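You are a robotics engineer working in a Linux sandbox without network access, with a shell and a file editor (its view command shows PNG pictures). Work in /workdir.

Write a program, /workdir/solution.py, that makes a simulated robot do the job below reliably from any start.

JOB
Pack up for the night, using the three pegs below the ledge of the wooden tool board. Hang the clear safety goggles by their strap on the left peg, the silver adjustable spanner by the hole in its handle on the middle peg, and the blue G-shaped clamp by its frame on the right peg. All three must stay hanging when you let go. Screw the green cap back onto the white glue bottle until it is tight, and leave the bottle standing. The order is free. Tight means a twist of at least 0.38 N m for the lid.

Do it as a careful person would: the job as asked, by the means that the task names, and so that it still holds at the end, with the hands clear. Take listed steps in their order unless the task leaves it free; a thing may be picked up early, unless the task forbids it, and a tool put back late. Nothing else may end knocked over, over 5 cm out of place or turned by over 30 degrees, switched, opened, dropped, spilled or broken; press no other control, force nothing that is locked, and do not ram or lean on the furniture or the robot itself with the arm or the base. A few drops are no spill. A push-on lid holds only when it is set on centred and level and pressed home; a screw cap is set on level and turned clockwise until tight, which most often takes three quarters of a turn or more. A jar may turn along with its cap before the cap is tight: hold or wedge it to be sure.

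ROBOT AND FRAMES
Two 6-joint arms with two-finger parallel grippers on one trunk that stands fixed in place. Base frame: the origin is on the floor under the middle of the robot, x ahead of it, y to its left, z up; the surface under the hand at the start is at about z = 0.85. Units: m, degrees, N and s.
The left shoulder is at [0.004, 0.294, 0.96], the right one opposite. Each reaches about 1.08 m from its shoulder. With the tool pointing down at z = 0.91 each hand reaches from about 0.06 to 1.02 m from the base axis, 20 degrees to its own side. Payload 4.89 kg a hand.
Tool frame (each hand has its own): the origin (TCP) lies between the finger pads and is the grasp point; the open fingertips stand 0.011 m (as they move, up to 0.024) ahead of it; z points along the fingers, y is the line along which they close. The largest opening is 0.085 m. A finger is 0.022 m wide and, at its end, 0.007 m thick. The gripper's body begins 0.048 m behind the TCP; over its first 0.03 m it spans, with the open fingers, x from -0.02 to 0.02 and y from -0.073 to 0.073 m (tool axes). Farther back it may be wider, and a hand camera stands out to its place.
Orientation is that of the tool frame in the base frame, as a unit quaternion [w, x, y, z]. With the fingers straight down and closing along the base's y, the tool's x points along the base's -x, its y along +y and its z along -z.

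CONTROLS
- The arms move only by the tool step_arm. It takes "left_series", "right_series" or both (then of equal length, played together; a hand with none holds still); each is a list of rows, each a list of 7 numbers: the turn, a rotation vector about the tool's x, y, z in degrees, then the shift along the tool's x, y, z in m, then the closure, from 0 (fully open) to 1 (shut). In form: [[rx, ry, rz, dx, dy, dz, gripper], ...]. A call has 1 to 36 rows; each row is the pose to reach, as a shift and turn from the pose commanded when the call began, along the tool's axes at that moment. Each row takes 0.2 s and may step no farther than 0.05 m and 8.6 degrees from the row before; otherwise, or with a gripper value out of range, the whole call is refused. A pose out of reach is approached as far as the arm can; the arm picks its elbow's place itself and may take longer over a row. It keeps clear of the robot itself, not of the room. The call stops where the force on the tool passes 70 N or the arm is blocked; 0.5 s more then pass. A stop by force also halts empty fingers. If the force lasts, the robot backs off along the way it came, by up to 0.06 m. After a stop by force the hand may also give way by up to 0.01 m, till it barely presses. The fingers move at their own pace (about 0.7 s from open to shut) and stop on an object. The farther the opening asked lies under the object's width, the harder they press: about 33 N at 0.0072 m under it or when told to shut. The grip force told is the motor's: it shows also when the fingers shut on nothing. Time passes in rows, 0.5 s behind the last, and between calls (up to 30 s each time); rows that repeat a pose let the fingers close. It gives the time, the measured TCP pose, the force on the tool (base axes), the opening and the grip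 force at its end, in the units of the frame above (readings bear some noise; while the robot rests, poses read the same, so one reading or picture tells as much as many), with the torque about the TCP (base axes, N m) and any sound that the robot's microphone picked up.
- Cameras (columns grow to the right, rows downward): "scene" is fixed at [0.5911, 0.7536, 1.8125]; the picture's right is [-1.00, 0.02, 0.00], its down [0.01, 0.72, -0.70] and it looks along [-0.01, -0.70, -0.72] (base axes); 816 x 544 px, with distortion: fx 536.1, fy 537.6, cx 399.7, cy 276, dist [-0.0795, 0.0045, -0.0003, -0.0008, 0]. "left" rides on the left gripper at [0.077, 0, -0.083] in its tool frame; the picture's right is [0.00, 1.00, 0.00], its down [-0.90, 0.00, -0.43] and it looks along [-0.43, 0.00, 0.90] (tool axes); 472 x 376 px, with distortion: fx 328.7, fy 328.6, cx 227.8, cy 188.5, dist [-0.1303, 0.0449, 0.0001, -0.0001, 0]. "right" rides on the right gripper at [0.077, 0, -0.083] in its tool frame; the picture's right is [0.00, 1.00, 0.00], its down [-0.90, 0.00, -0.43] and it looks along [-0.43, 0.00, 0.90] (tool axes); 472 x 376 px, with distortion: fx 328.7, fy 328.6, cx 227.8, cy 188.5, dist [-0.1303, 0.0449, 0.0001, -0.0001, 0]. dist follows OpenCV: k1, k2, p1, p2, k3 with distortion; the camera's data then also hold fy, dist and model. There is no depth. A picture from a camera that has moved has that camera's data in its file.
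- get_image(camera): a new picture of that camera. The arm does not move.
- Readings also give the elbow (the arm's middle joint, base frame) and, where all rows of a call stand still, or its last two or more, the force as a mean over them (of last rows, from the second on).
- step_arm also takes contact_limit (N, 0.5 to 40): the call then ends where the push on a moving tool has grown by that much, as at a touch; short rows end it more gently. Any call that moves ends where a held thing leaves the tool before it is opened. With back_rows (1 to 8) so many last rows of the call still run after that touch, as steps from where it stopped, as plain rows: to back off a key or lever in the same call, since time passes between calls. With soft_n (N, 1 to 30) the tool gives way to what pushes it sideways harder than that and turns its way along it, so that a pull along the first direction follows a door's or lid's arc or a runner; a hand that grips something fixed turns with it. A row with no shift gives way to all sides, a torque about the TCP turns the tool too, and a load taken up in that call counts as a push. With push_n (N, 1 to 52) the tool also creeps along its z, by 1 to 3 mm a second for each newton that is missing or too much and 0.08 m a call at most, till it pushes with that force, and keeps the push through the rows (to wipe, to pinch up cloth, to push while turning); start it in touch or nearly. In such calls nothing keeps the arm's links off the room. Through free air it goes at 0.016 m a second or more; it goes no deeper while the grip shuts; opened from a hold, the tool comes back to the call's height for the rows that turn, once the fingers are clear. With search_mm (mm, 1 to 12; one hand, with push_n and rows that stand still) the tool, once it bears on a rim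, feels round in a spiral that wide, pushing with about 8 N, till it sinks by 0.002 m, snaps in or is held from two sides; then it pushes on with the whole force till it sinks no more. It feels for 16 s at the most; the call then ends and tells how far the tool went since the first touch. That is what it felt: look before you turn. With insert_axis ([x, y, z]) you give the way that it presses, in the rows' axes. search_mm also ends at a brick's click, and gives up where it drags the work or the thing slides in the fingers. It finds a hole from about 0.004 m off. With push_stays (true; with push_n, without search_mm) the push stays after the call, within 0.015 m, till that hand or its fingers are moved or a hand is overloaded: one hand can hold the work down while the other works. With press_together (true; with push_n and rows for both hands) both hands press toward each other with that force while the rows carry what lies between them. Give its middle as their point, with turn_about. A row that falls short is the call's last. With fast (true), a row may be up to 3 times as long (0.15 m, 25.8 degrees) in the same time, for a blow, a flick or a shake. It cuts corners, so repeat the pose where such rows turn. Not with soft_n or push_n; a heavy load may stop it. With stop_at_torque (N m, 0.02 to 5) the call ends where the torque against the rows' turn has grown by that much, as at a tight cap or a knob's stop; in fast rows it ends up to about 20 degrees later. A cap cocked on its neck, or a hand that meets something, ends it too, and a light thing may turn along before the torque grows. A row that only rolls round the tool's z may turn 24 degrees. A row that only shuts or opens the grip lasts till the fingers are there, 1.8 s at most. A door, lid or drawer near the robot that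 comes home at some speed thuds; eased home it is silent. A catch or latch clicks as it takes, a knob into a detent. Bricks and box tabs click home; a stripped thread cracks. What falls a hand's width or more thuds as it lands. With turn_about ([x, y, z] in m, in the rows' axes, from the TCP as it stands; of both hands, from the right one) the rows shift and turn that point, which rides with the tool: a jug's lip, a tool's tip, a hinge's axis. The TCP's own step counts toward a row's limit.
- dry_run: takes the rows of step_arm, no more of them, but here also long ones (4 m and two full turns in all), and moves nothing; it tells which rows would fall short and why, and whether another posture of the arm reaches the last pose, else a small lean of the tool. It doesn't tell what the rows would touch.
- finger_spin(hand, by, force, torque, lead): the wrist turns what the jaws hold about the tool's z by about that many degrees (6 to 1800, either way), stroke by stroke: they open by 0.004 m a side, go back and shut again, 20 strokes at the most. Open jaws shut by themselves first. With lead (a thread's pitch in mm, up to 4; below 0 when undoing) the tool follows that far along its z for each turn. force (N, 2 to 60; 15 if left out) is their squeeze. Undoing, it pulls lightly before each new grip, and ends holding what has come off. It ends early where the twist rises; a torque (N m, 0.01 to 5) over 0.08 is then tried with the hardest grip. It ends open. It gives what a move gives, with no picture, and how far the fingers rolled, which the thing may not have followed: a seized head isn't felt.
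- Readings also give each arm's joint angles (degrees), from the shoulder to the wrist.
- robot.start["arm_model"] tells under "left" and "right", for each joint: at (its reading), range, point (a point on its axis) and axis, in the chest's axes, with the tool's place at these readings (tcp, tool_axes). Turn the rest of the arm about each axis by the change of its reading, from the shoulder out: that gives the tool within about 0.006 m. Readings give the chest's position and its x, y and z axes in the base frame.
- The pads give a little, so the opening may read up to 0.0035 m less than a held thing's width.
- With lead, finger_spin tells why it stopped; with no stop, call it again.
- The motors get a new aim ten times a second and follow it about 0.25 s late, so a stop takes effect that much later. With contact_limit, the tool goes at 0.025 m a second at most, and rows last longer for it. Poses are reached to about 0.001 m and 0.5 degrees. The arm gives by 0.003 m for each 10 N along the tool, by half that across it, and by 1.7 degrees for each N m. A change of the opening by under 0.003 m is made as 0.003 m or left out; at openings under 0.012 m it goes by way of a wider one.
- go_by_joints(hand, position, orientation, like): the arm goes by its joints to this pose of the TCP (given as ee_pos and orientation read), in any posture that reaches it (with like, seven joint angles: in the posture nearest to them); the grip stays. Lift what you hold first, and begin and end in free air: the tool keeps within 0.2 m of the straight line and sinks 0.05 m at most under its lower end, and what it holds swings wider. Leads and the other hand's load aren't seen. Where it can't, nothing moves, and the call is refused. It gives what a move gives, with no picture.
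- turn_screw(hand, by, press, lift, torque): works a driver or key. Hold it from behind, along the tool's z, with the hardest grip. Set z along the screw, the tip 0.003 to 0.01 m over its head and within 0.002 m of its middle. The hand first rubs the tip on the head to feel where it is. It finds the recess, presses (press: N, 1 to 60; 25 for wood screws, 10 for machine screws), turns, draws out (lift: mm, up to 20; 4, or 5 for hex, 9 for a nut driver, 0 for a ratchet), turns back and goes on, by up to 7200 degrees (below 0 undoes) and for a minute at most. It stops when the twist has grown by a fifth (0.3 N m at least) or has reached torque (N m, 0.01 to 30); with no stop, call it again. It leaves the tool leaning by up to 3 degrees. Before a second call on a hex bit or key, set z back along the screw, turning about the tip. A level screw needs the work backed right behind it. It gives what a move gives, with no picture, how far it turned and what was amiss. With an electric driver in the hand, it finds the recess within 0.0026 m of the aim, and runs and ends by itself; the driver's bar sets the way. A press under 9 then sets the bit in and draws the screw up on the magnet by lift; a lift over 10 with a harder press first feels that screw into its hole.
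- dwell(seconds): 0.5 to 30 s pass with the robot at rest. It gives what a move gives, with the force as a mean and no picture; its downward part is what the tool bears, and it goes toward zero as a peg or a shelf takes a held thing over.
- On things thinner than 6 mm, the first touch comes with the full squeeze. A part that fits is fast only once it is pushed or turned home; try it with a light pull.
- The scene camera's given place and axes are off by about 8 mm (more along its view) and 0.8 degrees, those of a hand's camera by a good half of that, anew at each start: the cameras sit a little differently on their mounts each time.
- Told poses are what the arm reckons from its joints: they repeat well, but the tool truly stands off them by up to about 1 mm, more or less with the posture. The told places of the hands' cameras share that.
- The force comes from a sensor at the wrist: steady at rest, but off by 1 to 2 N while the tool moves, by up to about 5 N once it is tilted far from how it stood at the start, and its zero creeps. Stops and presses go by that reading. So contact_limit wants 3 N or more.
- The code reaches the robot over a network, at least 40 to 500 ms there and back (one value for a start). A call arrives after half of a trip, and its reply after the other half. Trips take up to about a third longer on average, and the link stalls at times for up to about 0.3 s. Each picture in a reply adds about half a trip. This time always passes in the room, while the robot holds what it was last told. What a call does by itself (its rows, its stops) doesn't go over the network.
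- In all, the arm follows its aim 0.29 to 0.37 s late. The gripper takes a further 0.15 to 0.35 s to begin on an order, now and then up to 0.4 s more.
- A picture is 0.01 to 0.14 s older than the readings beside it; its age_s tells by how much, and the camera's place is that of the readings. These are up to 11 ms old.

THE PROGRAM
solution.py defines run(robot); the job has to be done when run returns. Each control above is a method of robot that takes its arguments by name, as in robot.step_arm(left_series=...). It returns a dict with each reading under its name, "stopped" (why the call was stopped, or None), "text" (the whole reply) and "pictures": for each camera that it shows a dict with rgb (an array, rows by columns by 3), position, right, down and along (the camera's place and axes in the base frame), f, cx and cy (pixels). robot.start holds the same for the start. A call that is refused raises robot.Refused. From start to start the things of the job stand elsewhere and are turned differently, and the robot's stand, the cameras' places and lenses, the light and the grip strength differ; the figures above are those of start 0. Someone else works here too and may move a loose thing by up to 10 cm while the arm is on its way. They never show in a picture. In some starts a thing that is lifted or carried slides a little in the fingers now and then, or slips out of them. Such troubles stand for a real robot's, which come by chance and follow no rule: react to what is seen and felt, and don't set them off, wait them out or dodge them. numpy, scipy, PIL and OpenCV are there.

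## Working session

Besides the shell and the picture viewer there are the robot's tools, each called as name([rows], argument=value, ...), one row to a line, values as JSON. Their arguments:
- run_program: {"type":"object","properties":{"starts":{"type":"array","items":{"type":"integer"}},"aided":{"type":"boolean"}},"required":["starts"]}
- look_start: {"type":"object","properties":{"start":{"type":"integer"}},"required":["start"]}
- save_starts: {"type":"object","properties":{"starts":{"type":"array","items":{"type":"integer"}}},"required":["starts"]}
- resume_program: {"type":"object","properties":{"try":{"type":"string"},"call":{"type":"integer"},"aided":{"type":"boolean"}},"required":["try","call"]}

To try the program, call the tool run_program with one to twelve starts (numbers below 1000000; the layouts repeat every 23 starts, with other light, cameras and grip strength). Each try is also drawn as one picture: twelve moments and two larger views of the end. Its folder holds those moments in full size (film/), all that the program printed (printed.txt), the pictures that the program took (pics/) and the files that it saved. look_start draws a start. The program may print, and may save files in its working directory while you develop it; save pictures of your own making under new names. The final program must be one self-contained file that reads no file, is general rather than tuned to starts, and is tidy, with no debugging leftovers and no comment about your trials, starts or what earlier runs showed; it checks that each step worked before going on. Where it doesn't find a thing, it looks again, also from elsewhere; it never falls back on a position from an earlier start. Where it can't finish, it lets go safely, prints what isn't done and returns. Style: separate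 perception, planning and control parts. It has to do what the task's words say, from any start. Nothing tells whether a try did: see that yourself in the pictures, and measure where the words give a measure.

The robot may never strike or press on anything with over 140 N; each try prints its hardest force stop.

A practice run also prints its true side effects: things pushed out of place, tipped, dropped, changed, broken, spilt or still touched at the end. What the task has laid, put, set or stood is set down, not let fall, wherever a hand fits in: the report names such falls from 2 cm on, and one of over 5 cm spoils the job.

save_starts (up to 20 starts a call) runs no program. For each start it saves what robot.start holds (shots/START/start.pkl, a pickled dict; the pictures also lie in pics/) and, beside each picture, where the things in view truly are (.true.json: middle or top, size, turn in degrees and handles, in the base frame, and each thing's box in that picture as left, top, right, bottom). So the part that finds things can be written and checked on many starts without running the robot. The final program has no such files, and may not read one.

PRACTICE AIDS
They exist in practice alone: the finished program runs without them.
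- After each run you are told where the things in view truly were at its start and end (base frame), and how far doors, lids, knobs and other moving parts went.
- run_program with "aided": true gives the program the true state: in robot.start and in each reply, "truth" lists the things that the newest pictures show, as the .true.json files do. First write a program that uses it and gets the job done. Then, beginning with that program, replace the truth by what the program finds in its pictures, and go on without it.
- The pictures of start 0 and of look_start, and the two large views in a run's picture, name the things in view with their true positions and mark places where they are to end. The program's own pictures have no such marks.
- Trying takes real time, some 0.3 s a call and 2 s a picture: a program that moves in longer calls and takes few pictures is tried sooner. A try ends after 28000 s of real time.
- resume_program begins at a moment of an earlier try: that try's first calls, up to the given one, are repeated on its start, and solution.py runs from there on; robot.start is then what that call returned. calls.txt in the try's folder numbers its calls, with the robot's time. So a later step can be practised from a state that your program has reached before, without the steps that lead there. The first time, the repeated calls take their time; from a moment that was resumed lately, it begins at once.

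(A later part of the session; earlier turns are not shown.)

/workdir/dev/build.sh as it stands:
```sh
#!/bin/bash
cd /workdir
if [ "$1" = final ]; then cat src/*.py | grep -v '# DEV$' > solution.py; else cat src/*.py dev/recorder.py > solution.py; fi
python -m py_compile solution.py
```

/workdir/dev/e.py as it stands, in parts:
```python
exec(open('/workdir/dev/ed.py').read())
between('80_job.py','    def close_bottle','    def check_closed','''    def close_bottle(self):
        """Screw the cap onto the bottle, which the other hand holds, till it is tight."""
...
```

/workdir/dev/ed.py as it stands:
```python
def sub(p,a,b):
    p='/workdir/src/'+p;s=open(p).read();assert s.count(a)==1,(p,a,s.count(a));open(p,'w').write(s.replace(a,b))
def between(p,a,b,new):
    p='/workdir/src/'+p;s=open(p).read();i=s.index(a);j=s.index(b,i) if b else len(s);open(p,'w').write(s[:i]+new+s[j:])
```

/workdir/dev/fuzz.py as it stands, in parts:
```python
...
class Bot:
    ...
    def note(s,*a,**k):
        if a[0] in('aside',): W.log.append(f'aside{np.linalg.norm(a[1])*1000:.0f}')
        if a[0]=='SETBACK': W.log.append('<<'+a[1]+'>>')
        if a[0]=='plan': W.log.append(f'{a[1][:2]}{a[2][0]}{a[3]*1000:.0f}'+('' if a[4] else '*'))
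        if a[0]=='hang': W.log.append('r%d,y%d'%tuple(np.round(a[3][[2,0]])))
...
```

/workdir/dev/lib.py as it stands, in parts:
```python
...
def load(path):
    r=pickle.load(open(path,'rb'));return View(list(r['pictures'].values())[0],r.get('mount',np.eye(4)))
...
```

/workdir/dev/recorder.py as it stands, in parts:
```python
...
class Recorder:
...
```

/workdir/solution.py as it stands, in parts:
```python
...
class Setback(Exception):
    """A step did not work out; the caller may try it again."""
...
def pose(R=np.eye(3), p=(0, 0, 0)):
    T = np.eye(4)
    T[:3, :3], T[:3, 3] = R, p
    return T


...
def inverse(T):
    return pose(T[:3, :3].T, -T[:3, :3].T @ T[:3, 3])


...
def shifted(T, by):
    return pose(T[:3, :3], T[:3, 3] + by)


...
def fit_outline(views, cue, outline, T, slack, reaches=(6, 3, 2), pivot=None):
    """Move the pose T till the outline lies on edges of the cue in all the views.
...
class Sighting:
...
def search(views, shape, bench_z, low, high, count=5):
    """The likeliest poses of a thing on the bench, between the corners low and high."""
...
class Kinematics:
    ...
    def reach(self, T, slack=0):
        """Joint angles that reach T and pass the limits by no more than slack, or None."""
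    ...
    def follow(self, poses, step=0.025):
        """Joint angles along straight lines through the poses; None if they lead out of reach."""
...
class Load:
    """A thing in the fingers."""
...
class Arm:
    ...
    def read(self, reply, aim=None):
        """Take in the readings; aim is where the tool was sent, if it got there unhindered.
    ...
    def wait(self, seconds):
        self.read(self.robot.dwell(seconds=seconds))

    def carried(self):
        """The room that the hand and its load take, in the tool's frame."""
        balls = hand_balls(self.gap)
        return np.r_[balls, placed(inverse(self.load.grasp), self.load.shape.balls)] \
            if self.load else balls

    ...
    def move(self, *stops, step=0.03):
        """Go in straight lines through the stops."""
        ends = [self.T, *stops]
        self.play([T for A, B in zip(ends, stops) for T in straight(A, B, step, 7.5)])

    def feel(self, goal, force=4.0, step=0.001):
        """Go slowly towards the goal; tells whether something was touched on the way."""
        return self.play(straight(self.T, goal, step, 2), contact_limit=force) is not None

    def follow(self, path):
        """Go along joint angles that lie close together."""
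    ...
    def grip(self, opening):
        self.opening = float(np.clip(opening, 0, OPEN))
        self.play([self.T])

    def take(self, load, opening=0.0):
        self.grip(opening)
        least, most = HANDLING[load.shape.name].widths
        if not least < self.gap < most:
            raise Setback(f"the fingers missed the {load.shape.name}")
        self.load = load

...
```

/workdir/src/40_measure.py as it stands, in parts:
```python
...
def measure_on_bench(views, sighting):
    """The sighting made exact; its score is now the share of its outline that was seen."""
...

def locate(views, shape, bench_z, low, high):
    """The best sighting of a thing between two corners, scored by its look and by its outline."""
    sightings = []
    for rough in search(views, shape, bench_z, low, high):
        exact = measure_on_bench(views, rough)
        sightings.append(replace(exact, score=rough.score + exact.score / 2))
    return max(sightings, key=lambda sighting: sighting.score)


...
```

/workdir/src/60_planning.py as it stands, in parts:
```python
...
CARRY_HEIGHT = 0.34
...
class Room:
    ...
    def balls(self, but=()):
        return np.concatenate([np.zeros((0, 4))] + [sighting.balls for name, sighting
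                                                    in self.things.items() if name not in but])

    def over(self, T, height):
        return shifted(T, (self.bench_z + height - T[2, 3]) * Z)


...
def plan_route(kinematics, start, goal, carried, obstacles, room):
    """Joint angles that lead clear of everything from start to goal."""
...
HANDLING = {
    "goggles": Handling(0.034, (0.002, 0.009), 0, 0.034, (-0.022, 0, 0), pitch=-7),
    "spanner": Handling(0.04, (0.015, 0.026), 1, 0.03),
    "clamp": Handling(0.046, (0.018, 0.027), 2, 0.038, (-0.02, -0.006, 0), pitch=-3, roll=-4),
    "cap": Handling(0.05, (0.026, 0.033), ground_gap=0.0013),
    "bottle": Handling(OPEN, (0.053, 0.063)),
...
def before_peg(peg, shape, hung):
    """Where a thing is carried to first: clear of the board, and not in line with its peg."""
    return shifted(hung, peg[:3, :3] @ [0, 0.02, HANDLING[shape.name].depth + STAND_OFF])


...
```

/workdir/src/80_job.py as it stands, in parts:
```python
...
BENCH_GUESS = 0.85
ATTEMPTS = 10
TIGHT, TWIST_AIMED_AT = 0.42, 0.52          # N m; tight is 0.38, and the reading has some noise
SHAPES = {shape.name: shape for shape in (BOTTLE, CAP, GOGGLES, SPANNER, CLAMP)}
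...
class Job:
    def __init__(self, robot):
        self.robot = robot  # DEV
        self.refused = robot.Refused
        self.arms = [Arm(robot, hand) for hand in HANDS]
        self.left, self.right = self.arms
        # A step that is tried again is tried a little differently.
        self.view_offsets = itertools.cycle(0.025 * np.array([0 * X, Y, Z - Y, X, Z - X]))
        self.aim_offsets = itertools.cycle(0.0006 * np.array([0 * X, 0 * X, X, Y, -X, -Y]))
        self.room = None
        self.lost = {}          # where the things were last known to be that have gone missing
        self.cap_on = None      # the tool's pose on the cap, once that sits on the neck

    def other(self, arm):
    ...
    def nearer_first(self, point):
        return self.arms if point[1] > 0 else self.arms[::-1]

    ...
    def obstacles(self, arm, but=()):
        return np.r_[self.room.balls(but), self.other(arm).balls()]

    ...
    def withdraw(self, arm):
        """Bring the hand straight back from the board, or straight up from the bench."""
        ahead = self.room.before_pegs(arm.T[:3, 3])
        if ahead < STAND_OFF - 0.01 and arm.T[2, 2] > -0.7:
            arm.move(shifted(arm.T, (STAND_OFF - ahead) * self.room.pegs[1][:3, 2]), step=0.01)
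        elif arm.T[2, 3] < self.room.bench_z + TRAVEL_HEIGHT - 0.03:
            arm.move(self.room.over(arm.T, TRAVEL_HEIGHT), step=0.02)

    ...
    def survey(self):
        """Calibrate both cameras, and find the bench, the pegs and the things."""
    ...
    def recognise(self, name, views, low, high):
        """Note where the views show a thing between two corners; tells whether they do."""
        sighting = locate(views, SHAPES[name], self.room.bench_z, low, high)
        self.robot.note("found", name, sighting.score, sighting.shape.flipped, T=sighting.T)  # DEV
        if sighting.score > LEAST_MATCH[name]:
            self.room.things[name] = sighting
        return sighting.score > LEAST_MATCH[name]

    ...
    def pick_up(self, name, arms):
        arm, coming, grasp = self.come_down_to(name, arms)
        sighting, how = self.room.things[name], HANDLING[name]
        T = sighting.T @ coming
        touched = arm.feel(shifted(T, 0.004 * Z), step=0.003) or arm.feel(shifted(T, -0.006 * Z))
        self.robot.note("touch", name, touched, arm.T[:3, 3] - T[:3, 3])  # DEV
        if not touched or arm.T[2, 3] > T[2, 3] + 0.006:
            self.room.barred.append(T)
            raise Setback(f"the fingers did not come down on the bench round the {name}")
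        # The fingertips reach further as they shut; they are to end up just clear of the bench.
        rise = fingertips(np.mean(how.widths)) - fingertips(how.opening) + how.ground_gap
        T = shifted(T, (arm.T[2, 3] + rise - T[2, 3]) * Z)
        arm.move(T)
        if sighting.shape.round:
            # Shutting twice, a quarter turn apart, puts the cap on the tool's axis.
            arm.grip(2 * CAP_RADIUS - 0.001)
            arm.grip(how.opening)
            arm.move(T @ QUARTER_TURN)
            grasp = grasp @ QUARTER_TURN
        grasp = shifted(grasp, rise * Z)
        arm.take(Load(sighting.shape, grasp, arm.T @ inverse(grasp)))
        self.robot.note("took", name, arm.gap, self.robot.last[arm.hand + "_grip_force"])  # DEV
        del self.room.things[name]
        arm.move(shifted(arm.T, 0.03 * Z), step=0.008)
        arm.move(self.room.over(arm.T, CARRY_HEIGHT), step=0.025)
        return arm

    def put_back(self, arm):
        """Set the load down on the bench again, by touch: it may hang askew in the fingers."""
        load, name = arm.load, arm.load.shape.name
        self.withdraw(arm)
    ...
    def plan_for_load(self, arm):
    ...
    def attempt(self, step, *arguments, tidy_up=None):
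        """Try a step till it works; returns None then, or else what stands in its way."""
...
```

```bash
cd /workdir; cp -r src dev/src_v2; python - <<'E'
exec(open('/workdir/dev/ed.py').read())
sub('40_measure.py','''def locate(views, shape, bench_z, low, high):
    """The best sighting of a thing between two corners, scored by its look and by its outline."""
    sightings = []
    for rough in search(views, shape, bench_z, low, high):
        exact = measure_on_bench(views, rough)
''','''def measure_propped(views, sighting):
    """The same for a thing that may lie on something else: higher than the bench, and aslant."""
    shape = sighting.shape
    slack = [0.008, 0.008, 0.015] + [0 if shape.round else 8] * 3
    T, share = fit_outline(views, shape.cue, shape.outline, sighting.T, slack, (12, 6, 3, 3),
                           pose(p=sighting.middle))
    return Sighting(shape, T, share)


def locate(views, shape, ground_z, low, high, measure=measure_on_bench):
    """The best sighting of a thing between two corners, scored by its look and by its outline."""
    sightings = []
    for rough in search(views, shape, ground_z, low, high):
        exact = measure(views, rough)
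''')
sub('60_planning.py','''    def over(self, T, height):
''','''    def is_propped(self, sighting):
        """Whether some part of a thing is higher than it would be on the bare bench."""
        flat = sighting.shape.balls[:, 2] + sighting.shape.height + self.bench_z
        return (sighting.balls[:, 2] - flat).max() > 0.012

    def over(self, T, height):
''')
sub('80_job.py','''        self.cap_on = None      # the tool's pose on the cap, once that sits on the neck
''','''        self.sources = {}       # where on the bare bench the things were last picked up
        self.cap_on = None      # the tool's pose on the cap, once that sits on the neck
''')
sub('80_job.py','''        sighting = locate(views, SHAPES[name], self.room.bench_z, low, high)
        self.robot.note("found", name, sighting.score, sighting.shape.flipped, T=sighting.T)  # DEV
''','''        shape, bench_z = SHAPES[name], self.room.bench_z
        sighting = locate(views, shape, bench_z, low, high)
        self.robot.note("found", name, sighting.score, sighting.shape.flipped, T=sighting.T)  # DEV
        if name in self.sources:        # it has been in the air, and may have fallen on something
            for height in (0.01, 0.03, 0.05):
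                higher = locate(views, shape, bench_z + height, low, high, measure_propped)
                self.robot.note("higher", name, higher.score, self.room.is_propped(higher), higher.T[:3, 2], T=higher.T)  # DEV
                if self.room.is_propped(higher) and higher.score > sighting.score:
                    sighting = higher
''')
sub('80_job.py','''        T = sighting.T @ coming
        touched = arm.feel(shifted(T, 0.004 * Z), step=0.003) or arm.feel(shifted(T, -0.006 * Z))
        self.robot.note("touch", name, touched, arm.T[:3, 3] - T[:3, 3])  # DEV
        if not touched or arm.T[2, 3] > T[2, 3] + 0.006:
            self.room.barred.append(T)
            raise Setback(f"the fingers did not come down on the bench round the {name}")
''','''        T, propped = sighting.T @ coming, self.room.is_propped(sighting)
        touched = arm.feel(shifted(T, 0.004 * Z), step=0.003) or arm.feel(shifted(T, -0.006 * Z))
        self.robot.note("touch", name, touched, propped, arm.T[:3, 3] - T[:3, 3])  # DEV
        if not (touched or propped) or arm.T[2, 3] - T[2, 3] > (0.014 if propped else 0.006):
            self.room.barred.append(T)
            raise Setback(f"the fingers did not get down round the {name}")
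''')
sub('80_job.py','''        arm.take(Load(sighting.shape, grasp, arm.T @ inverse(grasp)))
''','''        if not propped:
            self.sources[name] = arm.T @ inverse(grasp)
        arm.take(Load(sighting.shape, grasp, self.sources[name]))
''')
sub('80_job.py','''        arm.move(self.room.over(arm.T, CARRY_HEIGHT), step=0.025)
        return arm
''','''        arm.move(self.room.over(arm.T, CARRY_HEIGHT), step=0.025)
        if propped:             # only a grasp on the bare bench is exact
            self.put_back(arm)
            return self.pick_up(name, arms)
        return arm
''')
E
cat > dev/drop_run.py <<'E'

def run(robot):
    robot = Recorder(robot)
    job = Job(robot)
    job.survey()
    rng = np.random.default_rng(int(abs(robot.start["left_ee_pos"][0]) * 1e5) % 1000 + int(job.room.pegs[1][0,3]*1e5))
    for name in ("goggles", "spanner", "clamp"):
        def drop():
            how = HANDLING[name]
            arm = job.pick_up(name, job.nearer_first(job.room.pegs[how.peg][:3, 3]))
            peg, hung = job.plan_for_load(arm)
            goal = arm.kinematics.reach(before_peg(peg, arm.load.shape, hung) @ arm.load.grasp, slack=2)
            path = plan_route(arm.kinematics, arm.q, goal, arm.carried(), job.obstacles(arm), job.room)
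            f = rng.uniform(0.2, 0.75)
            arm.follow(path[:max(int(len(path) * f), 2)])
            robot.note("DROP", name, f, arm.T[:3, 3], arm.T[:3, 2])
            job.lost[name] = (arm.T @ inverse(arm.load.grasp))[:3, 3]
            arm.load = None
            arm.grip(0.06)
            arm.wait(2)
            job.withdraw(arm)
        job.attempt(drop, tidy_up=job.recover)
        reason = job.attempt(job.hang, name, tidy_up=job.recover)
        print("RESULT", name, reason)
        robot.note("RESULT", name, reason)
        if reason:
            job.attempt(job.recover)
            job.attempt(job.empty_hands, tidy_up=job.recover)
    for arm in job.arms:
        job.attempt(job.park, arm)
E
dev/build.sh; sed -i 's/^ATTEMPTS = 10/ATTEMPTS = 5/' solution.py; cat dev/drop_run.py >> solution.py; python -m py_compile solution.py
```

```text
(no output)
```

run_program(starts=[801,802,803,805,806,808], aided=true)

```text
start 801: the program ran to its end; ended at 1098 s after 353 calls; force stops 0; side effects: glue pot tipped; hand brush tipped; hand brush was pushed out of place; glue pot was pushed out of place; oil brush was pushed out of place; adjustable spanner was dropped, not set down; picture: runs/039_start801/film.png
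truly, at the start (base frame, m): g clamp middle [0.36, -0.321, 0.863], turned 27.0 degrees; right peg top [1.01, -0.2, 1.229], turned -90.0 degrees; adjustable spanner middle [0.376, 0.05, 0.858], turned -72.0 degrees; middle peg top [1.01, 0.05, 1.229], turned -90.0 degrees; safety goggles middle [0.35, 0.324, 0.887], turned -121.0 degrees; left peg top [1.01, 0.3, 1.229], turned -90.0 degrees; glue bottle middle [0.473, -0.11, 0.934], turned 158.0 degrees
truly, at the end (base frame, m): g clamp middle [0.793, -0.236, 0.878], turned -60.0 degrees; right peg top [1.01, -0.2, 1.229], turned -90.0 degrees; adjustable spanner middle [0.865, -0.019, 0.858], turned -114.0 degrees; middle peg top [1.01, 0.05, 1.229], turned -90.0 degrees; safety goggles middle [0.769, 0.45, 0.886], turned -90.0 degrees; left peg top [1.01, 0.3, 1.229], turned -90.0 degrees; glue bottle middle [0.473, -0.11, 0.934], turned 158.0 degrees; right dowel middle [0.62, 0.36, 0.898], slid to 0.0 (shut 0.0, open 0.014); left dowel middle [0.62, 0.5, 0.898], slid to 0.0 (shut 0.0, open 0.014); oak rail middle [0.57, -0.4, 0.865], turned -97.0 degrees; dowelled rail middle [0.62, 0.43, 0.87], turned -90.0 degrees; glue pot middle [0.725, -0.401, 0.89], turned 175.0 degrees; glue brush middle [0.67, -0.38, 0.857], turned -90.0 degrees; drill feed lever middle [0.724, 0.722, 1.376], turned to -0.0 degrees (shut 0.0, open 100.0); wood shaving middle [0.54, -0.6, 0.852], turned -128.0 degrees
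truly, parts that move: right dowel slides from 0 (shut) to 14 (open) mm: 0 at the start, 0 to 0 on the way, 0 at the end; left dowel slides from 0 (shut) to 14 (open) mm: 0 at the start, 0 to 0 on the way, 0 at the end; drill feed lever turns from 0 (shut) to 100 (open) degrees: -0 at the start, -0 to -0 on the way, -0 at the end
Setback: neither hand can get at the goggles.
Setback: neither hand can get at the goggles.
Setback: neither hand can get at the goggles.
Setback: neither hand can get at the goggles.
Setback: neither hand can get at the goggles.
RESULT goggles neither hand can get at the goggles
Setback: there is no sign of the spanner.
Setback: there is no sign of the spanner.
Setback: there is no sign of the spanner.
Setback: there is no sign of the spanner.
Setback: there is no sign of the spanner.
RESULT spanner there is no sign of the spanner
Setback: neither hand can get at the clamp.
Setback: neither hand can get at the clamp.
Setback: neither hand can get at the clamp.
Setback: neither hand can get at the clamp.
Setback: neither hand can get at the clamp.
RESULT clamp neither hand can get at the clamp

start 802: the program ran to its end; ended at 1203 s after 399 calls; force stops 0; side effects: g clamp was dropped, not set down; adjustable spanner was dropped, not set down; goggles was dropped, not set down; picture: runs/039_start802/film.png
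truly, at the start (base frame, m): g clamp middle [0.388, -0.282, 0.863], turned -163.0 degrees; right peg top [1.06, -0.2, 1.229], turned -90.0 degrees; adjustable spanner middle [0.453, 0.034, 0.858], turned 1.0 degrees; middle peg top [1.06, 0.05, 1.229], turned -90.0 degrees; safety goggles middle [0.417, 0.253, 0.887], turned 87.0 degrees; left peg top [1.06, 0.3, 1.229], turned -90.0 degrees; glue bottle middle [0.497, -0.099, 0.934], turned 40.0 degrees; lid middle [0.38, -0.15, 0.858], turned -90.0 degrees
truly, at the end (base frame, m): g clamp middle [1.057, -0.194, 1.154], turned 93.0 degrees; right peg top [1.06, -0.2, 1.229], turned -90.0 degrees; adjustable spanner middle [0.896, 0.024, 0.88], turned -38.0 degrees; middle peg top [1.06, 0.05, 1.229], turned -90.0 degrees; safety goggles middle [0.953, 0.088, 0.933], turned -157.0 degrees; left peg top [1.06, 0.3, 1.229], turned -90.0 degrees; glue bottle middle [0.497, -0.099, 0.934], turned 40.0 degrees; oak rail middle [0.62, -0.4, 0.865], turned -97.0 degrees; left dowel middle [0.67, 0.5, 0.898], slid to 0.0 (shut 0.0, open 0.014); dowelled rail middle [0.67, 0.43, 0.87], turned -90.0 degrees; ash offcut middle [0.365, 0.59, 0.862], turned -60.0 degrees; walnut offcut middle [0.43, 0.62, 0.862], turned -90.0 degrees; glue brush middle [0.72, -0.38, 0.857], turned -90.0 degrees; wood shaving middle [0.59, -0.6, 0.852], turned -128.0 degrees
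truly, parts that move: right dowel slides from 0 (shut) to 14 (open) mm: 0 at the start, 0 to 0 on the way, 0 at the end; left dowel slides from 0 (shut) to 14 (open) mm: 0 at the start, 0 to 0 on the way, 0 at the end; middle bench drawer slides from 0 (shut) to 360 (open) mm: 0 at the start, 0 to 0 on the way, 0 at the end; drill feed lever turns from 0 (shut) to 100 (open) degrees: -0 at the start, -0 to -0 on the way, -0 at the end; drill guard turns from 0 (shut) to 100 (open) degrees: 0 at the start, 0 to 0 on the way, 0 at the end; drill chuck turns from 0 (shut) to 360 (open) degrees: 0 at the start, 0 to 0 on the way, 0 at the end; drill quill slides from 0 (shut) to 60 (open) mm: -0 at the start, -0 to -0 on the way, -0 at the end
Setback: there is no sign of the goggles.
Setback: there is no sign of the goggles.
Setback: there is no sign of the goggles.
Setback: there is no sign of the goggles.
Setback: there is no sign of the goggles.
RESULT goggles there is no sign of the goggles
Setback: there is no sign of the spanner.
Setback: neither hand can get at the spanner.
Setback: neither hand can get at the spanner.
Setback: neither hand can get at the spanner.
Setback: neither hand can get at the spanner.
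RESULT spanner neither hand can get at the spanner
RESULT clamp None

start 803: the program ran to its end; ended at 700 s after 231 calls; force stops 0; side effects: hand brush tipped; hand brush was pushed out of place; oil brush was pushed out of place; g clamp is still touched; adjustable spanner was dropped, not set down; g clamp was dropped, not set down; picture: runs/039_start803/film.png
truly, at the start (base frame, m): g clamp middle [0.337, -0.354, 0.863], turned 155.0 degrees; right peg top [1.01, -0.25, 1.229], turned -90.0 degrees; adjustable spanner middle [0.447, -0.008, 0.858], turned -66.0 degrees; middle peg top [1.01, 0.0, 1.229], turned -90.0 degrees; safety goggles middle [0.411, 0.253, 0.887], turned -14.0 degrees; left peg top [1.01, 0.25, 1.229], turned -90.0 degrees; glue bottle middle [0.396, -0.192, 0.934], turned -179.0 degrees
truly, at the end (base frame, m): g clamp middle [0.883, -0.408, 1.16], turned -88.0 degrees; right peg top [1.01, -0.25, 1.229], turned -90.0 degrees; adjustable spanner middle [0.866, -0.17, 0.872], turned 100.0 degrees; middle peg top [1.01, 0.0, 1.229], turned -90.0 degrees; safety goggles middle [0.889, 0.371, 0.883], turned 109.0 degrees; left peg top [1.01, 0.25, 1.229], turned -90.0 degrees; wire brush middle [0.998, -0.33, 1.38], turned -93.0 degrees; insulating tape middle [0.998, -0.55, 1.369], turned -90.0 degrees; oil bottle middle [0.95, -0.23, 0.944], turned -90.0 degrees; glue pot middle [0.713, -0.371, 0.873], turned -92.0 degrees; oil brush middle [0.919, -0.339, 0.857], turned -51.0 degrees; battery pack middle [0.75, -0.59, 0.885], turned -85.0 degrees; battery charger middle [0.93, -0.541, 0.871], turned -90.0 degrees; glue brush middle [0.668, -0.431, 0.857], turned -85.0 degrees; right dowel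 middle [0.62, 0.31, 0.898], slid to 0.0 (shut 0.0, open 0.014); oil dish middle [0.774, -0.216, 0.873], turned -51.0 degrees
truly, parts that move: right dowel slides from 0 (shut) to 14 (open) mm: 0 at the start, 0 to 0 on the way, 0 at the end; left dowel slides from 0 (shut) to 14 (open) mm: 0 at the start, 0 to 0 on the way, 0 at the end; drill feed lever turns from 0 (shut) to 100 (open) degrees: -0 at the start, -0 to -0 on the way, -0 at the end; drill guard turns from 0 (shut) to 100 (open) degrees: 0 at the start, 0 to 0 on the way, 0 at the end; drill chuck turns from 0 (shut) to 360 (open) degrees: 0 at the start, 0 to 0 on the way, 0 at the end; drill quill slides from 0 (shut) to 60 (open) mm: -0 at the start, -0 to -0 on the way, -0 at the end; drill belt lid turns from 0 (shut) to 105 (open) degrees: -0 at the start, -0 to -0 on the way, -0 at the end; charger contacts slides from 0 (shut) to 4 (open) mm: -0 at the start, -0 to -0 on the way, -0 at the end
Setback: there is no free way for the arm.
Setback: there is no free way for the arm.
Setback: there is no free way for the arm.
Setback: there is no free way for the arm.
Setback: there is no free way for the arm.
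RESULT goggles there is no free way for the arm
Setback: neither hand can get at the spanner.
Setback: neither hand can get at the spanner.
Setback: neither hand can get at the spanner.
Setback: neither hand can get at the spanner.
Setback: neither hand can get at the spanner.
RESULT spanner neither hand can get at the spanner
Setback: the clamp slipped out of the fingers.
Setback: there is no free way for the arm.
Setback: there is no free way for the arm.
Setback: there is no free way for the arm.
Setback: there is no free way for the arm.
RESULT clamp there is no free way for the arm
Setback: there is no free way for the arm.
Setback: there is no free way for the arm.
Setback: there is no free way for the arm.
Setback: there is no free way for the arm.
Setback: there is no free way for the arm.
Setback: there is no free way for the arm.
Setback: there is no free way for the arm.
Setback: there is no free way for the arm.
Setback: there is no free way for the arm.
Setback: there is no free way for the arm.

start 805: the program ran to its end; ended at 1555 s after 547 calls; force stops 0; side effects: hand brush tipped; hand brush was pushed out of place; adjustable spanner was dropped, not set down; goggles was dropped, not set down; g clamp was dropped, not set down; picture: runs/039_start805/film.png
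truly, at the start (base frame, m): g clamp middle [0.372, -0.392, 0.863], turned -3.0 degrees; right peg top [1.01, -0.2, 1.229], turned -90.0 degrees; adjustable spanner middle [0.34, -0.013, 0.858], turned -9.0 degrees; middle peg top [1.01, 0.05, 1.229], turned -90.0 degrees; safety goggles middle [0.344, 0.216, 0.887], turned -92.0 degrees; left peg top [1.01, 0.3, 1.229], turned -90.0 degrees; glue bottle middle [0.439, -0.282, 0.934], turned -25.0 degrees; lid middle [0.33, -0.15, 0.858], turned -90.0 degrees
truly, at the end (base frame, m): g clamp middle [0.995, -0.205, 1.155], turned -100.0 degrees; right peg top [1.01, -0.2, 1.229], turned -90.0 degrees; adjustable spanner middle [0.753, 0.053, 0.886], turned -110.0 degrees; middle peg top [1.01, 0.05, 1.229], turned -90.0 degrees; safety goggles middle [0.825, 0.452, 0.929], turned -175.0 degrees; left peg top [1.01, 0.3, 1.229], turned -90.0 degrees; glue bottle middle [0.439, -0.282, 0.934], turned -25.0 degrees; right dowel middle [0.62, 0.36, 0.898], slid to 0.0 (shut 0.0, open 0.014); left dowel middle [0.62, 0.5, 0.898], slid to 0.0 (shut 0.0, open 0.014); oak rail middle [0.569, -0.4, 0.865], turned -97.0 degrees; dowelled rail middle [0.62, 0.43, 0.87], turned -90.0 degrees; glue brush middle [0.637, -0.383, 0.857], turned -106.0 degrees; drill feed lever middle [0.724, 0.722, 1.376], turned to -0.0 degrees (shut 0.0, open 100.0); wood shaving middle [0.54, -0.6, 0.852], turned -128.0 degrees; drill guard middle [0.652, 0.802, 1.189], turned to 0.0 degrees (shut 0.0, open 100.0); walnut offcut middle [0.38, 0.62, 0.862], turned -90.0 degrees
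truly, parts that move: right dowel slides from 0 (shut) to 14 (open) mm: 0 at the start, 0 to 0 on the way, 0 at the end; left dowel slides from 0 (shut) to 14 (open) mm: 0 at the start, 0 to 0 on the way, 0 at the end; drill feed lever turns from 0 (shut) to 100 (open) degrees: -0 at the start, -0 to -0 on the way, -0 at the end; drill guard turns from 0 (shut) to 100 (open) degrees: 0 at the start, 0 to 0 on the way, 0 at the end; drill chuck turns from 0 (shut) to 360 (open) degrees: 0 at the start, 0 to 0 on the way, 0 at the end; drill quill slides from 0 (shut) to 60 (open) mm: -0 at the start, -0 to -0 on the way, -0 at the end; middle bench drawer slides from 0 (shut) to 360 (open) mm: 0 at the start, 0 to 0 on the way, 0 at the end
Setback: there is no sign of the goggles.
Setback: there is no sign of the goggles.
Setback: there is no sign of the goggles.
Setback: there is no sign of the goggles.
Setback: there is no sign of the goggles.
RESULT goggles there is no sign of the goggles
Setback: there is no sign of the spanner.
Setback: there is no sign of the spanner.
Setback: there is no sign of the spanner.
Setback: neither hand can get at the spanner.
Setback: neither hand can get at the spanner.
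RESULT spanner neither hand can get at the spanner
Setback: the fingers did not get down round the clamp.
Setback: the clamp met something on the way onto the peg.
RESULT clamp None

start 806: the program ran to its end; ended at 862 s after 334 calls; force stops 0; side effects: adjustable spanner was dropped, not set down; goggles was dropped, not set down; picture: runs/039_start806/film.png
truly, at the start (base frame, m): g clamp middle [0.417, -0.41, 0.863], turned 171.0 degrees; right peg top [1.01, -0.2, 1.229], turned -90.0 degrees; adjustable spanner middle [0.43, -0.02, 0.858], turned -90.0 degrees; middle peg top [1.01, 0.05, 1.229], turned -90.0 degrees; safety goggles middle [0.351, 0.278, 0.887], turned 47.0 degrees; left peg top [1.01, 0.3, 1.229], turned -90.0 degrees; glue bottle middle [0.476, -0.211, 0.934], turned -93.0 degrees
truly, at the end (base frame, m): g clamp middle [0.417, -0.41, 0.863], turned 171.0 degrees; right peg top [1.01, -0.2, 1.229], turned -90.0 degrees; adjustable spanner middle [0.883, 0.026, 0.864], turned -157.0 degrees; middle peg top [1.01, 0.05, 1.229], turned -90.0 degrees; safety goggles middle [0.364, 0.192, 0.869], turned -136.0 degrees; left peg top [1.01, 0.3, 1.229], turned -90.0 degrees; glue bottle middle [0.476, -0.211, 0.934], turned -93.0 degrees; left dowel middle [0.62, 0.5, 0.898], slid to 0.0 (shut 0.0, open 0.014); oak rail middle [0.57, -0.4, 0.865], turned -97.0 degrees; dowelled rail middle [0.62, 0.43, 0.87], turned -90.0 degrees; glue brush middle [0.67, -0.38, 0.857], turned -90.0 degrees; drill feed lever middle [0.724, 0.722, 1.376], turned to -0.0 degrees (shut 0.0, open 100.0); wood shaving middle [0.54, -0.6, 0.852], turned -128.0 degrees; drill guard middle [0.652, 0.802, 1.189], turned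 to 0.0 degrees (shut 0.0, open 100.0)
truly, parts that move: right dowel slides from 0 (shut) to 14 (open) mm: 0 at the start, 0 to 0 on the way, 0 at the end; left dowel slides from 0 (shut) to 14 (open) mm: 0 at the start, 0 to 0 on the way, 0 at the end; drill feed lever turns from 0 (shut) to 100 (open) degrees: -0 at the start, -0 to -0 on the way, -0 at the end; drill guard turns from 0 (shut) to 100 (open) degrees: 0 at the start, 0 to 0 on the way, 0 at the end; drill chuck turns from 0 (shut) to 360 (open) degrees: 0 at the start, 0 to 0 on the way, 0 at the end; drill quill slides from 0 (shut) to 60 (open) mm: -0 at the start, -0 to -0 on the way, -0 at the end
Setback: the fingers missed the goggles.
Setback: the fingers missed the goggles.
Setback: the fingers missed the goggles.
Setback: the fingers missed the goggles.
Setback: the fingers missed the goggles.
RESULT goggles the fingers missed the goggles
Setback: there is no sign of the spanner.
Setback: there is no sign of the spanner.
Setback: there is no sign of the spanner.
Setback: there is no room for the fingers round the spanner.
Setback: there is no room for the fingers round the spanner.
RESULT spanner there is no room for the fingers round the spanner
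Setback: there is no room for the fingers round the clamp.
Setback: there is no room for the fingers round the clamp.
Setback: there is no room for the fingers round the clamp.
Setback: there is no room for the fingers round the clamp.
Setback: there is no room for the fingers round the clamp.
Setback: there is no room for the fingers round the clamp.
Setback: there is no room for the fingers round the clamp.
Setback: there is no room for the fingers round the clamp.
Setback: there is no room for the fingers round the clamp.
Setback: there is no room for the fingers round the clamp.
RESULT clamp there is no room for the fingers round the clamp

start 808: the program ran to its end; ended at 570 s after 243 calls; force stops 0; side effects: oil dish tipped; glue pot tipped; glue pot was pushed out of place; oil dish was pushed out of place; adjustable spanner was dropped, not set down; g clamp was dropped, not set down; picture: runs/039_start808/film.png
truly, at the start (base frame, m): g clamp middle [0.385, -0.311, 0.863], turned 135.0 degrees; right peg top [1.06, -0.2, 1.229], turned -90.0 degrees; adjustable spanner middle [0.436, 0.027, 0.858], turned -3.0 degrees; middle peg top [1.06, 0.05, 1.229], turned -90.0 degrees; safety goggles middle [0.392, 0.319, 0.887], turned 81.0 degrees; left peg top [1.06, 0.3, 1.229], turned -90.0 degrees; glue bottle middle [0.416, -0.063, 0.934], turned 151.0 degrees; lid middle [0.38, -0.15, 0.858], turned -90.0 degrees
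truly, at the end (base frame, m): g clamp middle [0.807, -0.324, 0.864], turned -43.0 degrees; right peg top [1.06, -0.2, 1.229], turned -90.0 degrees; adjustable spanner middle [1.052, 0.048, 1.132], turned -170.0 degrees; middle peg top [1.06, 0.05, 1.229], turned -90.0 degrees; safety goggles middle [1.051, 0.299, 1.151], turned -100.0 degrees; left peg top [1.06, 0.3, 1.229], turned -90.0 degrees; glue bottle middle [0.428, -0.106, 0.934], turned 151.0 degrees; right dowel middle [0.67, 0.362, 0.898], slid to -0.0 (shut 0.0, open 0.014); oak rail middle [0.62, -0.4, 0.865], turned -97.0 degrees; dowelled rail middle [0.67, 0.432, 0.87], turned -90.0 degrees; ash offcut middle [0.365, 0.59, 0.862], turned -60.0 degrees; walnut offcut middle [0.43, 0.62, 0.862], turned -90.0 degrees; glue brush middle [0.72, -0.38, 0.857], turned -90.0 degrees; wood shaving middle [0.59, -0.6, 0.852], turned -128.0 degrees
truly, parts that move: right dowel slides from 0 (shut) to 14 (open) mm: 0 at the start, 0 to 0 on the way, -0 at the end; left dowel slides from 0 (shut) to 14 (open) mm: 0 at the start, 0 to 0 on the way, 0 at the end; drill guard turns from 0 (shut) to 100 (open) degrees: 0 at the start, 0 to 0 on the way, 0 at the end; drill feed lever turns from 0 (shut) to 100 (open) degrees: -0 at the start, -0 to -0 on the way, -0 at the end; right bench drawer slides from 0 (shut) to 360 (open) mm: 0 at the start, 0 to 0 on the way, 0 at the end
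RESULT goggles None
RESULT spanner None
Setback: neither hand can get at the clamp.
Setback: neither hand can get at the clamp.
Setback: neither hand can get at the clamp.
Setback: neither hand can get at the clamp.
Setback: neither hand can get at the clamp.
RESULT clamp neither hand can get at the clamp
```

```bash
cd /workdir; grep -l "slipped out" runs/*/printed.txt | wc -l; for f in $(grep -l "slipped out" runs/0[0-3]*/log.txt); do python - $f <<'E'
import sys
L=open(sys.argv[1]).read().split('\n');took=None
for i,l in enumerate(L):
    w=l.split()
    if len(w)>4 and w[3]=='took': took=w
    if 'SETBACK' in l and 'slipped out' in l:
        nxt=[x for x in L[i:] if ' found ' in x][:1]
        print(sys.argv[1][5:18],took[4],'dcalls',int(w[0][1:])-int(took[0][1:]),'dt',int(w[1][1:])-int(took[1][1:]),nxt[0][-45:] if nxt else '')
E
done; grep -v truth runs/039_start806/log.txt | cut -c1-150 | sed -n 12,50p
```

```text
34
026_start205/ goggles dcalls 5 dt 9 es 0.2693 False @[0.3327 0.5211 0.8597] -24.1
026_start206/ spanner dcalls 5 dt 9 ner 1.2666 False @[0.3804 0.0011 0.8553] 88.3
026_start206/ spanner dcalls 5 dt 11 ner 1.1967 False @[0.3793 0.0098 0.8553] 82.0
026_start207/ clamp dcalls 5 dt 8 1.3230 False @[ 0.4238 -0.3515  0.8597] -16.0
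026_start207/ clamp dcalls 5 dt 9  1.2354 False @[ 0.4295 -0.2982  0.8597] -8.6
026_start208/ cap dcalls 5 dt 7 p 1.3991 False @[ 0.3313 -0.149   0.8502] 0.0
026_start208/ cap dcalls 5 dt 9 p 1.3826 False @[ 0.3323 -0.1528  0.8502] 0.0
026_start209/ cap dcalls 5 dt 9 p 1.4790 False @[ 0.3277 -0.2014  0.85  ] 0.0
027_start318/ clamp dcalls 2 dt 2  1.2530 False @[ 0.4133 -0.2761  0.8593] 26.8
027_start487/ clamp dcalls 2 dt 4 1.2478 False @[ 0.2785 -0.3801  0.8596] 139.9
029_start210/ spanner dcalls 1 dt 1 er 1.1257 False @[0.352  0.0024 0.8549] 157.4
030_start221/ goggles dcalls 5 dt 8 es 1.0505 False @[0.2535 0.306  0.86  ] 131.7
030_start221/ goggles dcalls 5 dt 9 les 0.5084 False @[0.1334 0.5167 0.86  ] 41.3
030_start222/ goggles dcalls 5 dt 8 gles 0.3876 False @[0.3547 0.027  0.8597] 0.8
030_start223/ goggles dcalls 5 dt 8 es 1.0401 False @[0.5412 0.1145 0.8599] -22.0
030_start223/ goggles dcalls 5 dt 7 es 0.9279 False @[0.6232 0.1638 0.8599] -22.7
030_start224/ goggles dcalls 5 dt 10 les 1.0492 False @[0.3794 0.3369 0.8599] 99.2
030_start224/ goggles dcalls 5 dt 10 es 0.6391 False @[0.1833 0.3842 0.8599] -62.6
030_start226/ goggles dcalls 5 dt 8 es 0.4300 False @[0.2024 0.354  0.86  ] -82.1
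030_start228/ goggles dcalls 5 dt 9 les 1.1298 False @[0.4529 0.3259 0.8599] 59.9
030_start228/ goggles dcalls 5 dt 9 les 1.0765 False @[0.5154 0.3587 0.8599] 70.2
030_start229/ goggles dcalls 5 dt 8 es 0.5604 False @[0.0991 0.258  0.8592] 140.6
030_start231/ goggles dcalls 5 dt 8 s 0.4958 False @[0.1662 0.2808 0.8603] -176.6
031_start696/ cap dcalls 1 dt 2 p 1.4537 False @[ 0.3275 -0.1969  0.85  ] 0.0
031_start792/ goggles dcalls 2 dt 3 les 1.1232 False @[0.4458 0.3364 0.8605] 14.0
031_start792/ clamp dcalls 2 dt 2  1.2311 False @[ 0.3448 -0.313   0.8605] 44.1
031_start816/ cap dcalls 1 dt 2 p 1.4758 False @[ 0.3321 -0.1973  0.8495] 0.0
032_start840/ spanner dcalls 1 dt 1 ner 1.2845 False @[0.4884 0.0901 0.8549] 60.1
032_start984/ clamp dcalls 1 dt 2 1.2751 False @[ 0.4003 -0.502   0.86  ] -52.2
033_start697/ spanner dcalls 1 dt 1 .1180 False @[ 0.2641 -0.0595  0.8548] -145.7
033_start864/ spanner dcalls 2 dt 3 ner 1.2094 False @[0.4364 0.0231 0.8546] 98.0
034_start701/ clamp dcalls 1 dt 1 1.3622 False @[ 0.4127 -0.4213  0.8602] -90.6
035_start715/ clamp dcalls 1 dt 2  1.2216 False @[ 0.3605 -0.325   0.8601] 98.5
035_start715/ clamp dcalls 1 dt 2  1.3096 False @[ 0.3615 -0.3258  0.8601] 96.3
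035_start717/ clamp dcalls 2 dt 3 1.2990 False @[ 0.3422 -0.3593  0.86  ] 115.7
039_start803/ clamp dcalls 1 dt 1  1.1457 True @[ 0.8788 -0.4754  0.8601] -86.9
c48 t115 v21 still goggles 1.0000 0.0029 @[0.3042 0.332  0.8605] 132.5
c50 t121 v21 touch goggles True False [ 0.0007 -0.0003 -0.0012]
c52 t123 v21 took goggles 0.0052 38.8000
c55 t132 v21 DROP goggles 0.4525 [0.6196 0.3115 1.2334] [ 0.6613 -0.0239 -0.7497]
c56 t134 v21    sound thud
c63 t143 v24 found goggles 0.7676 False @[0.6157 0.4574 0.8605] 143.1
c63 t143 v24 higher goggles 0.7569 True [ 0.5655 -0.2767  0.7769] @[0.6223 0.4628 0.9078] 113.1
c63 t143 v24 higher goggles 0.7793 True [-0.2881  0.2342  0.9285] @[0.5971 0.4279 0.887 ] 160.9
c63 t143 v24 higher goggles 0.8144 True [ 0.4283 -0.0712  0.9008] @[0.596  0.4442 0.918 ] 139.8
c63 t143 v24 plan goggles left 0.2800 True
c66 t164 v25 still goggles 1.0000 0.0054 @[0.5965 0.4355 0.918 ] 148.3
c68 t166 v26 still goggles 1.0000 0.0016 @[0.5954 0.4324 0.918 ] 150.0
c70 t169 v27 still goggles 1.0000 0.0074 @[0.5994 0.4406 0.918 ] 148.3
c72 t174 v27 touch goggles False True [ 0.      0.0001 -0.006 ]
c74 t177 v27 took goggles 0.0072 38.1000
c84 t207 v27 plan goggles left 0.0709 True
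c86 t208 v28 still goggles 1.0000 0.0108 @[0.2946 0.3375 0.8592] 136.8
c88 t211 v29 still goggles 0.2549 0.0163 @[0.2848 0.3507 0.8592] 133.8
c95 t219 v32 found goggles 1.1823 False @[0.316  0.2473 0.8605] 134.4
c95 t219 v32 higher goggles 1.1002 False [0.0435 0.01   0.999 ] @[0.3167 0.2465 0.8533] 132.4
c95 t219 v32 higher goggles 0.8637 False [ 0.1525 -0.0283  0.9879] @[0.3127 0.2446 0.8586] 135.6
c95 t219 v32 higher goggles 0.8083 False [ 0.2027 -0.0276  0.9789] @[0.309  0.2452 0.8671] 139.2
c95 t219 v32 plan goggles left 0.1438 True
c98 t236 v33 still goggles 1.0000 0.0034 @[0.312  0.2423 0.8605] 137.5
c100 t239 v34 still goggles 1.0000 0.0044 @[0.3033 0.2303 0.8605] 148.0
c102 t241 v35 still goggles 1.0000 0.0025 @[0.3093 0.2394 0.8605] 139.6
c104 t246 v35 touch goggles True False [ 0.0009 -0.0002 -0.0015]
c106 t249 v35 SETBACK the fingers missed the goggles
c109 t255 v35 plan goggles left 0.1403 True
c111 t257 v36 still goggles 0.9804 0.0012 @[0.3093 0.2411 0.8605] 138.9
c113 t260 v37 still goggles 1.0000 0.0040 @[0.301  0.2291 0.8605] 149.5
c115 t262 v38 still goggles 1.0000 0.0028 @[0.3071 0.2388 0.8605] 140.8
c117 t268 v38 touch goggles True False [ 0.0006  0.0006 -0.0014]
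c119 t270 v38 SETBACK the fingers missed the goggles
c122 t277 v38 plan goggles left 0.1408 True
c124 t279 v39 still goggles 0.9804 0.0003 @[0.3072 0.2391 0.8605] 140.9
c126 t281 v40 still goggles 1.0000 0.0034 @[0.2997 0.2289 0.8605] 150.2
c128 t284 v41 still goggles 1.0000 0.0029 @[0.3058 0.2394 0.8605] 140.7
c130 t289 v41 touch goggles True False [ 0.0003 -0.0001 -0.0015]
```

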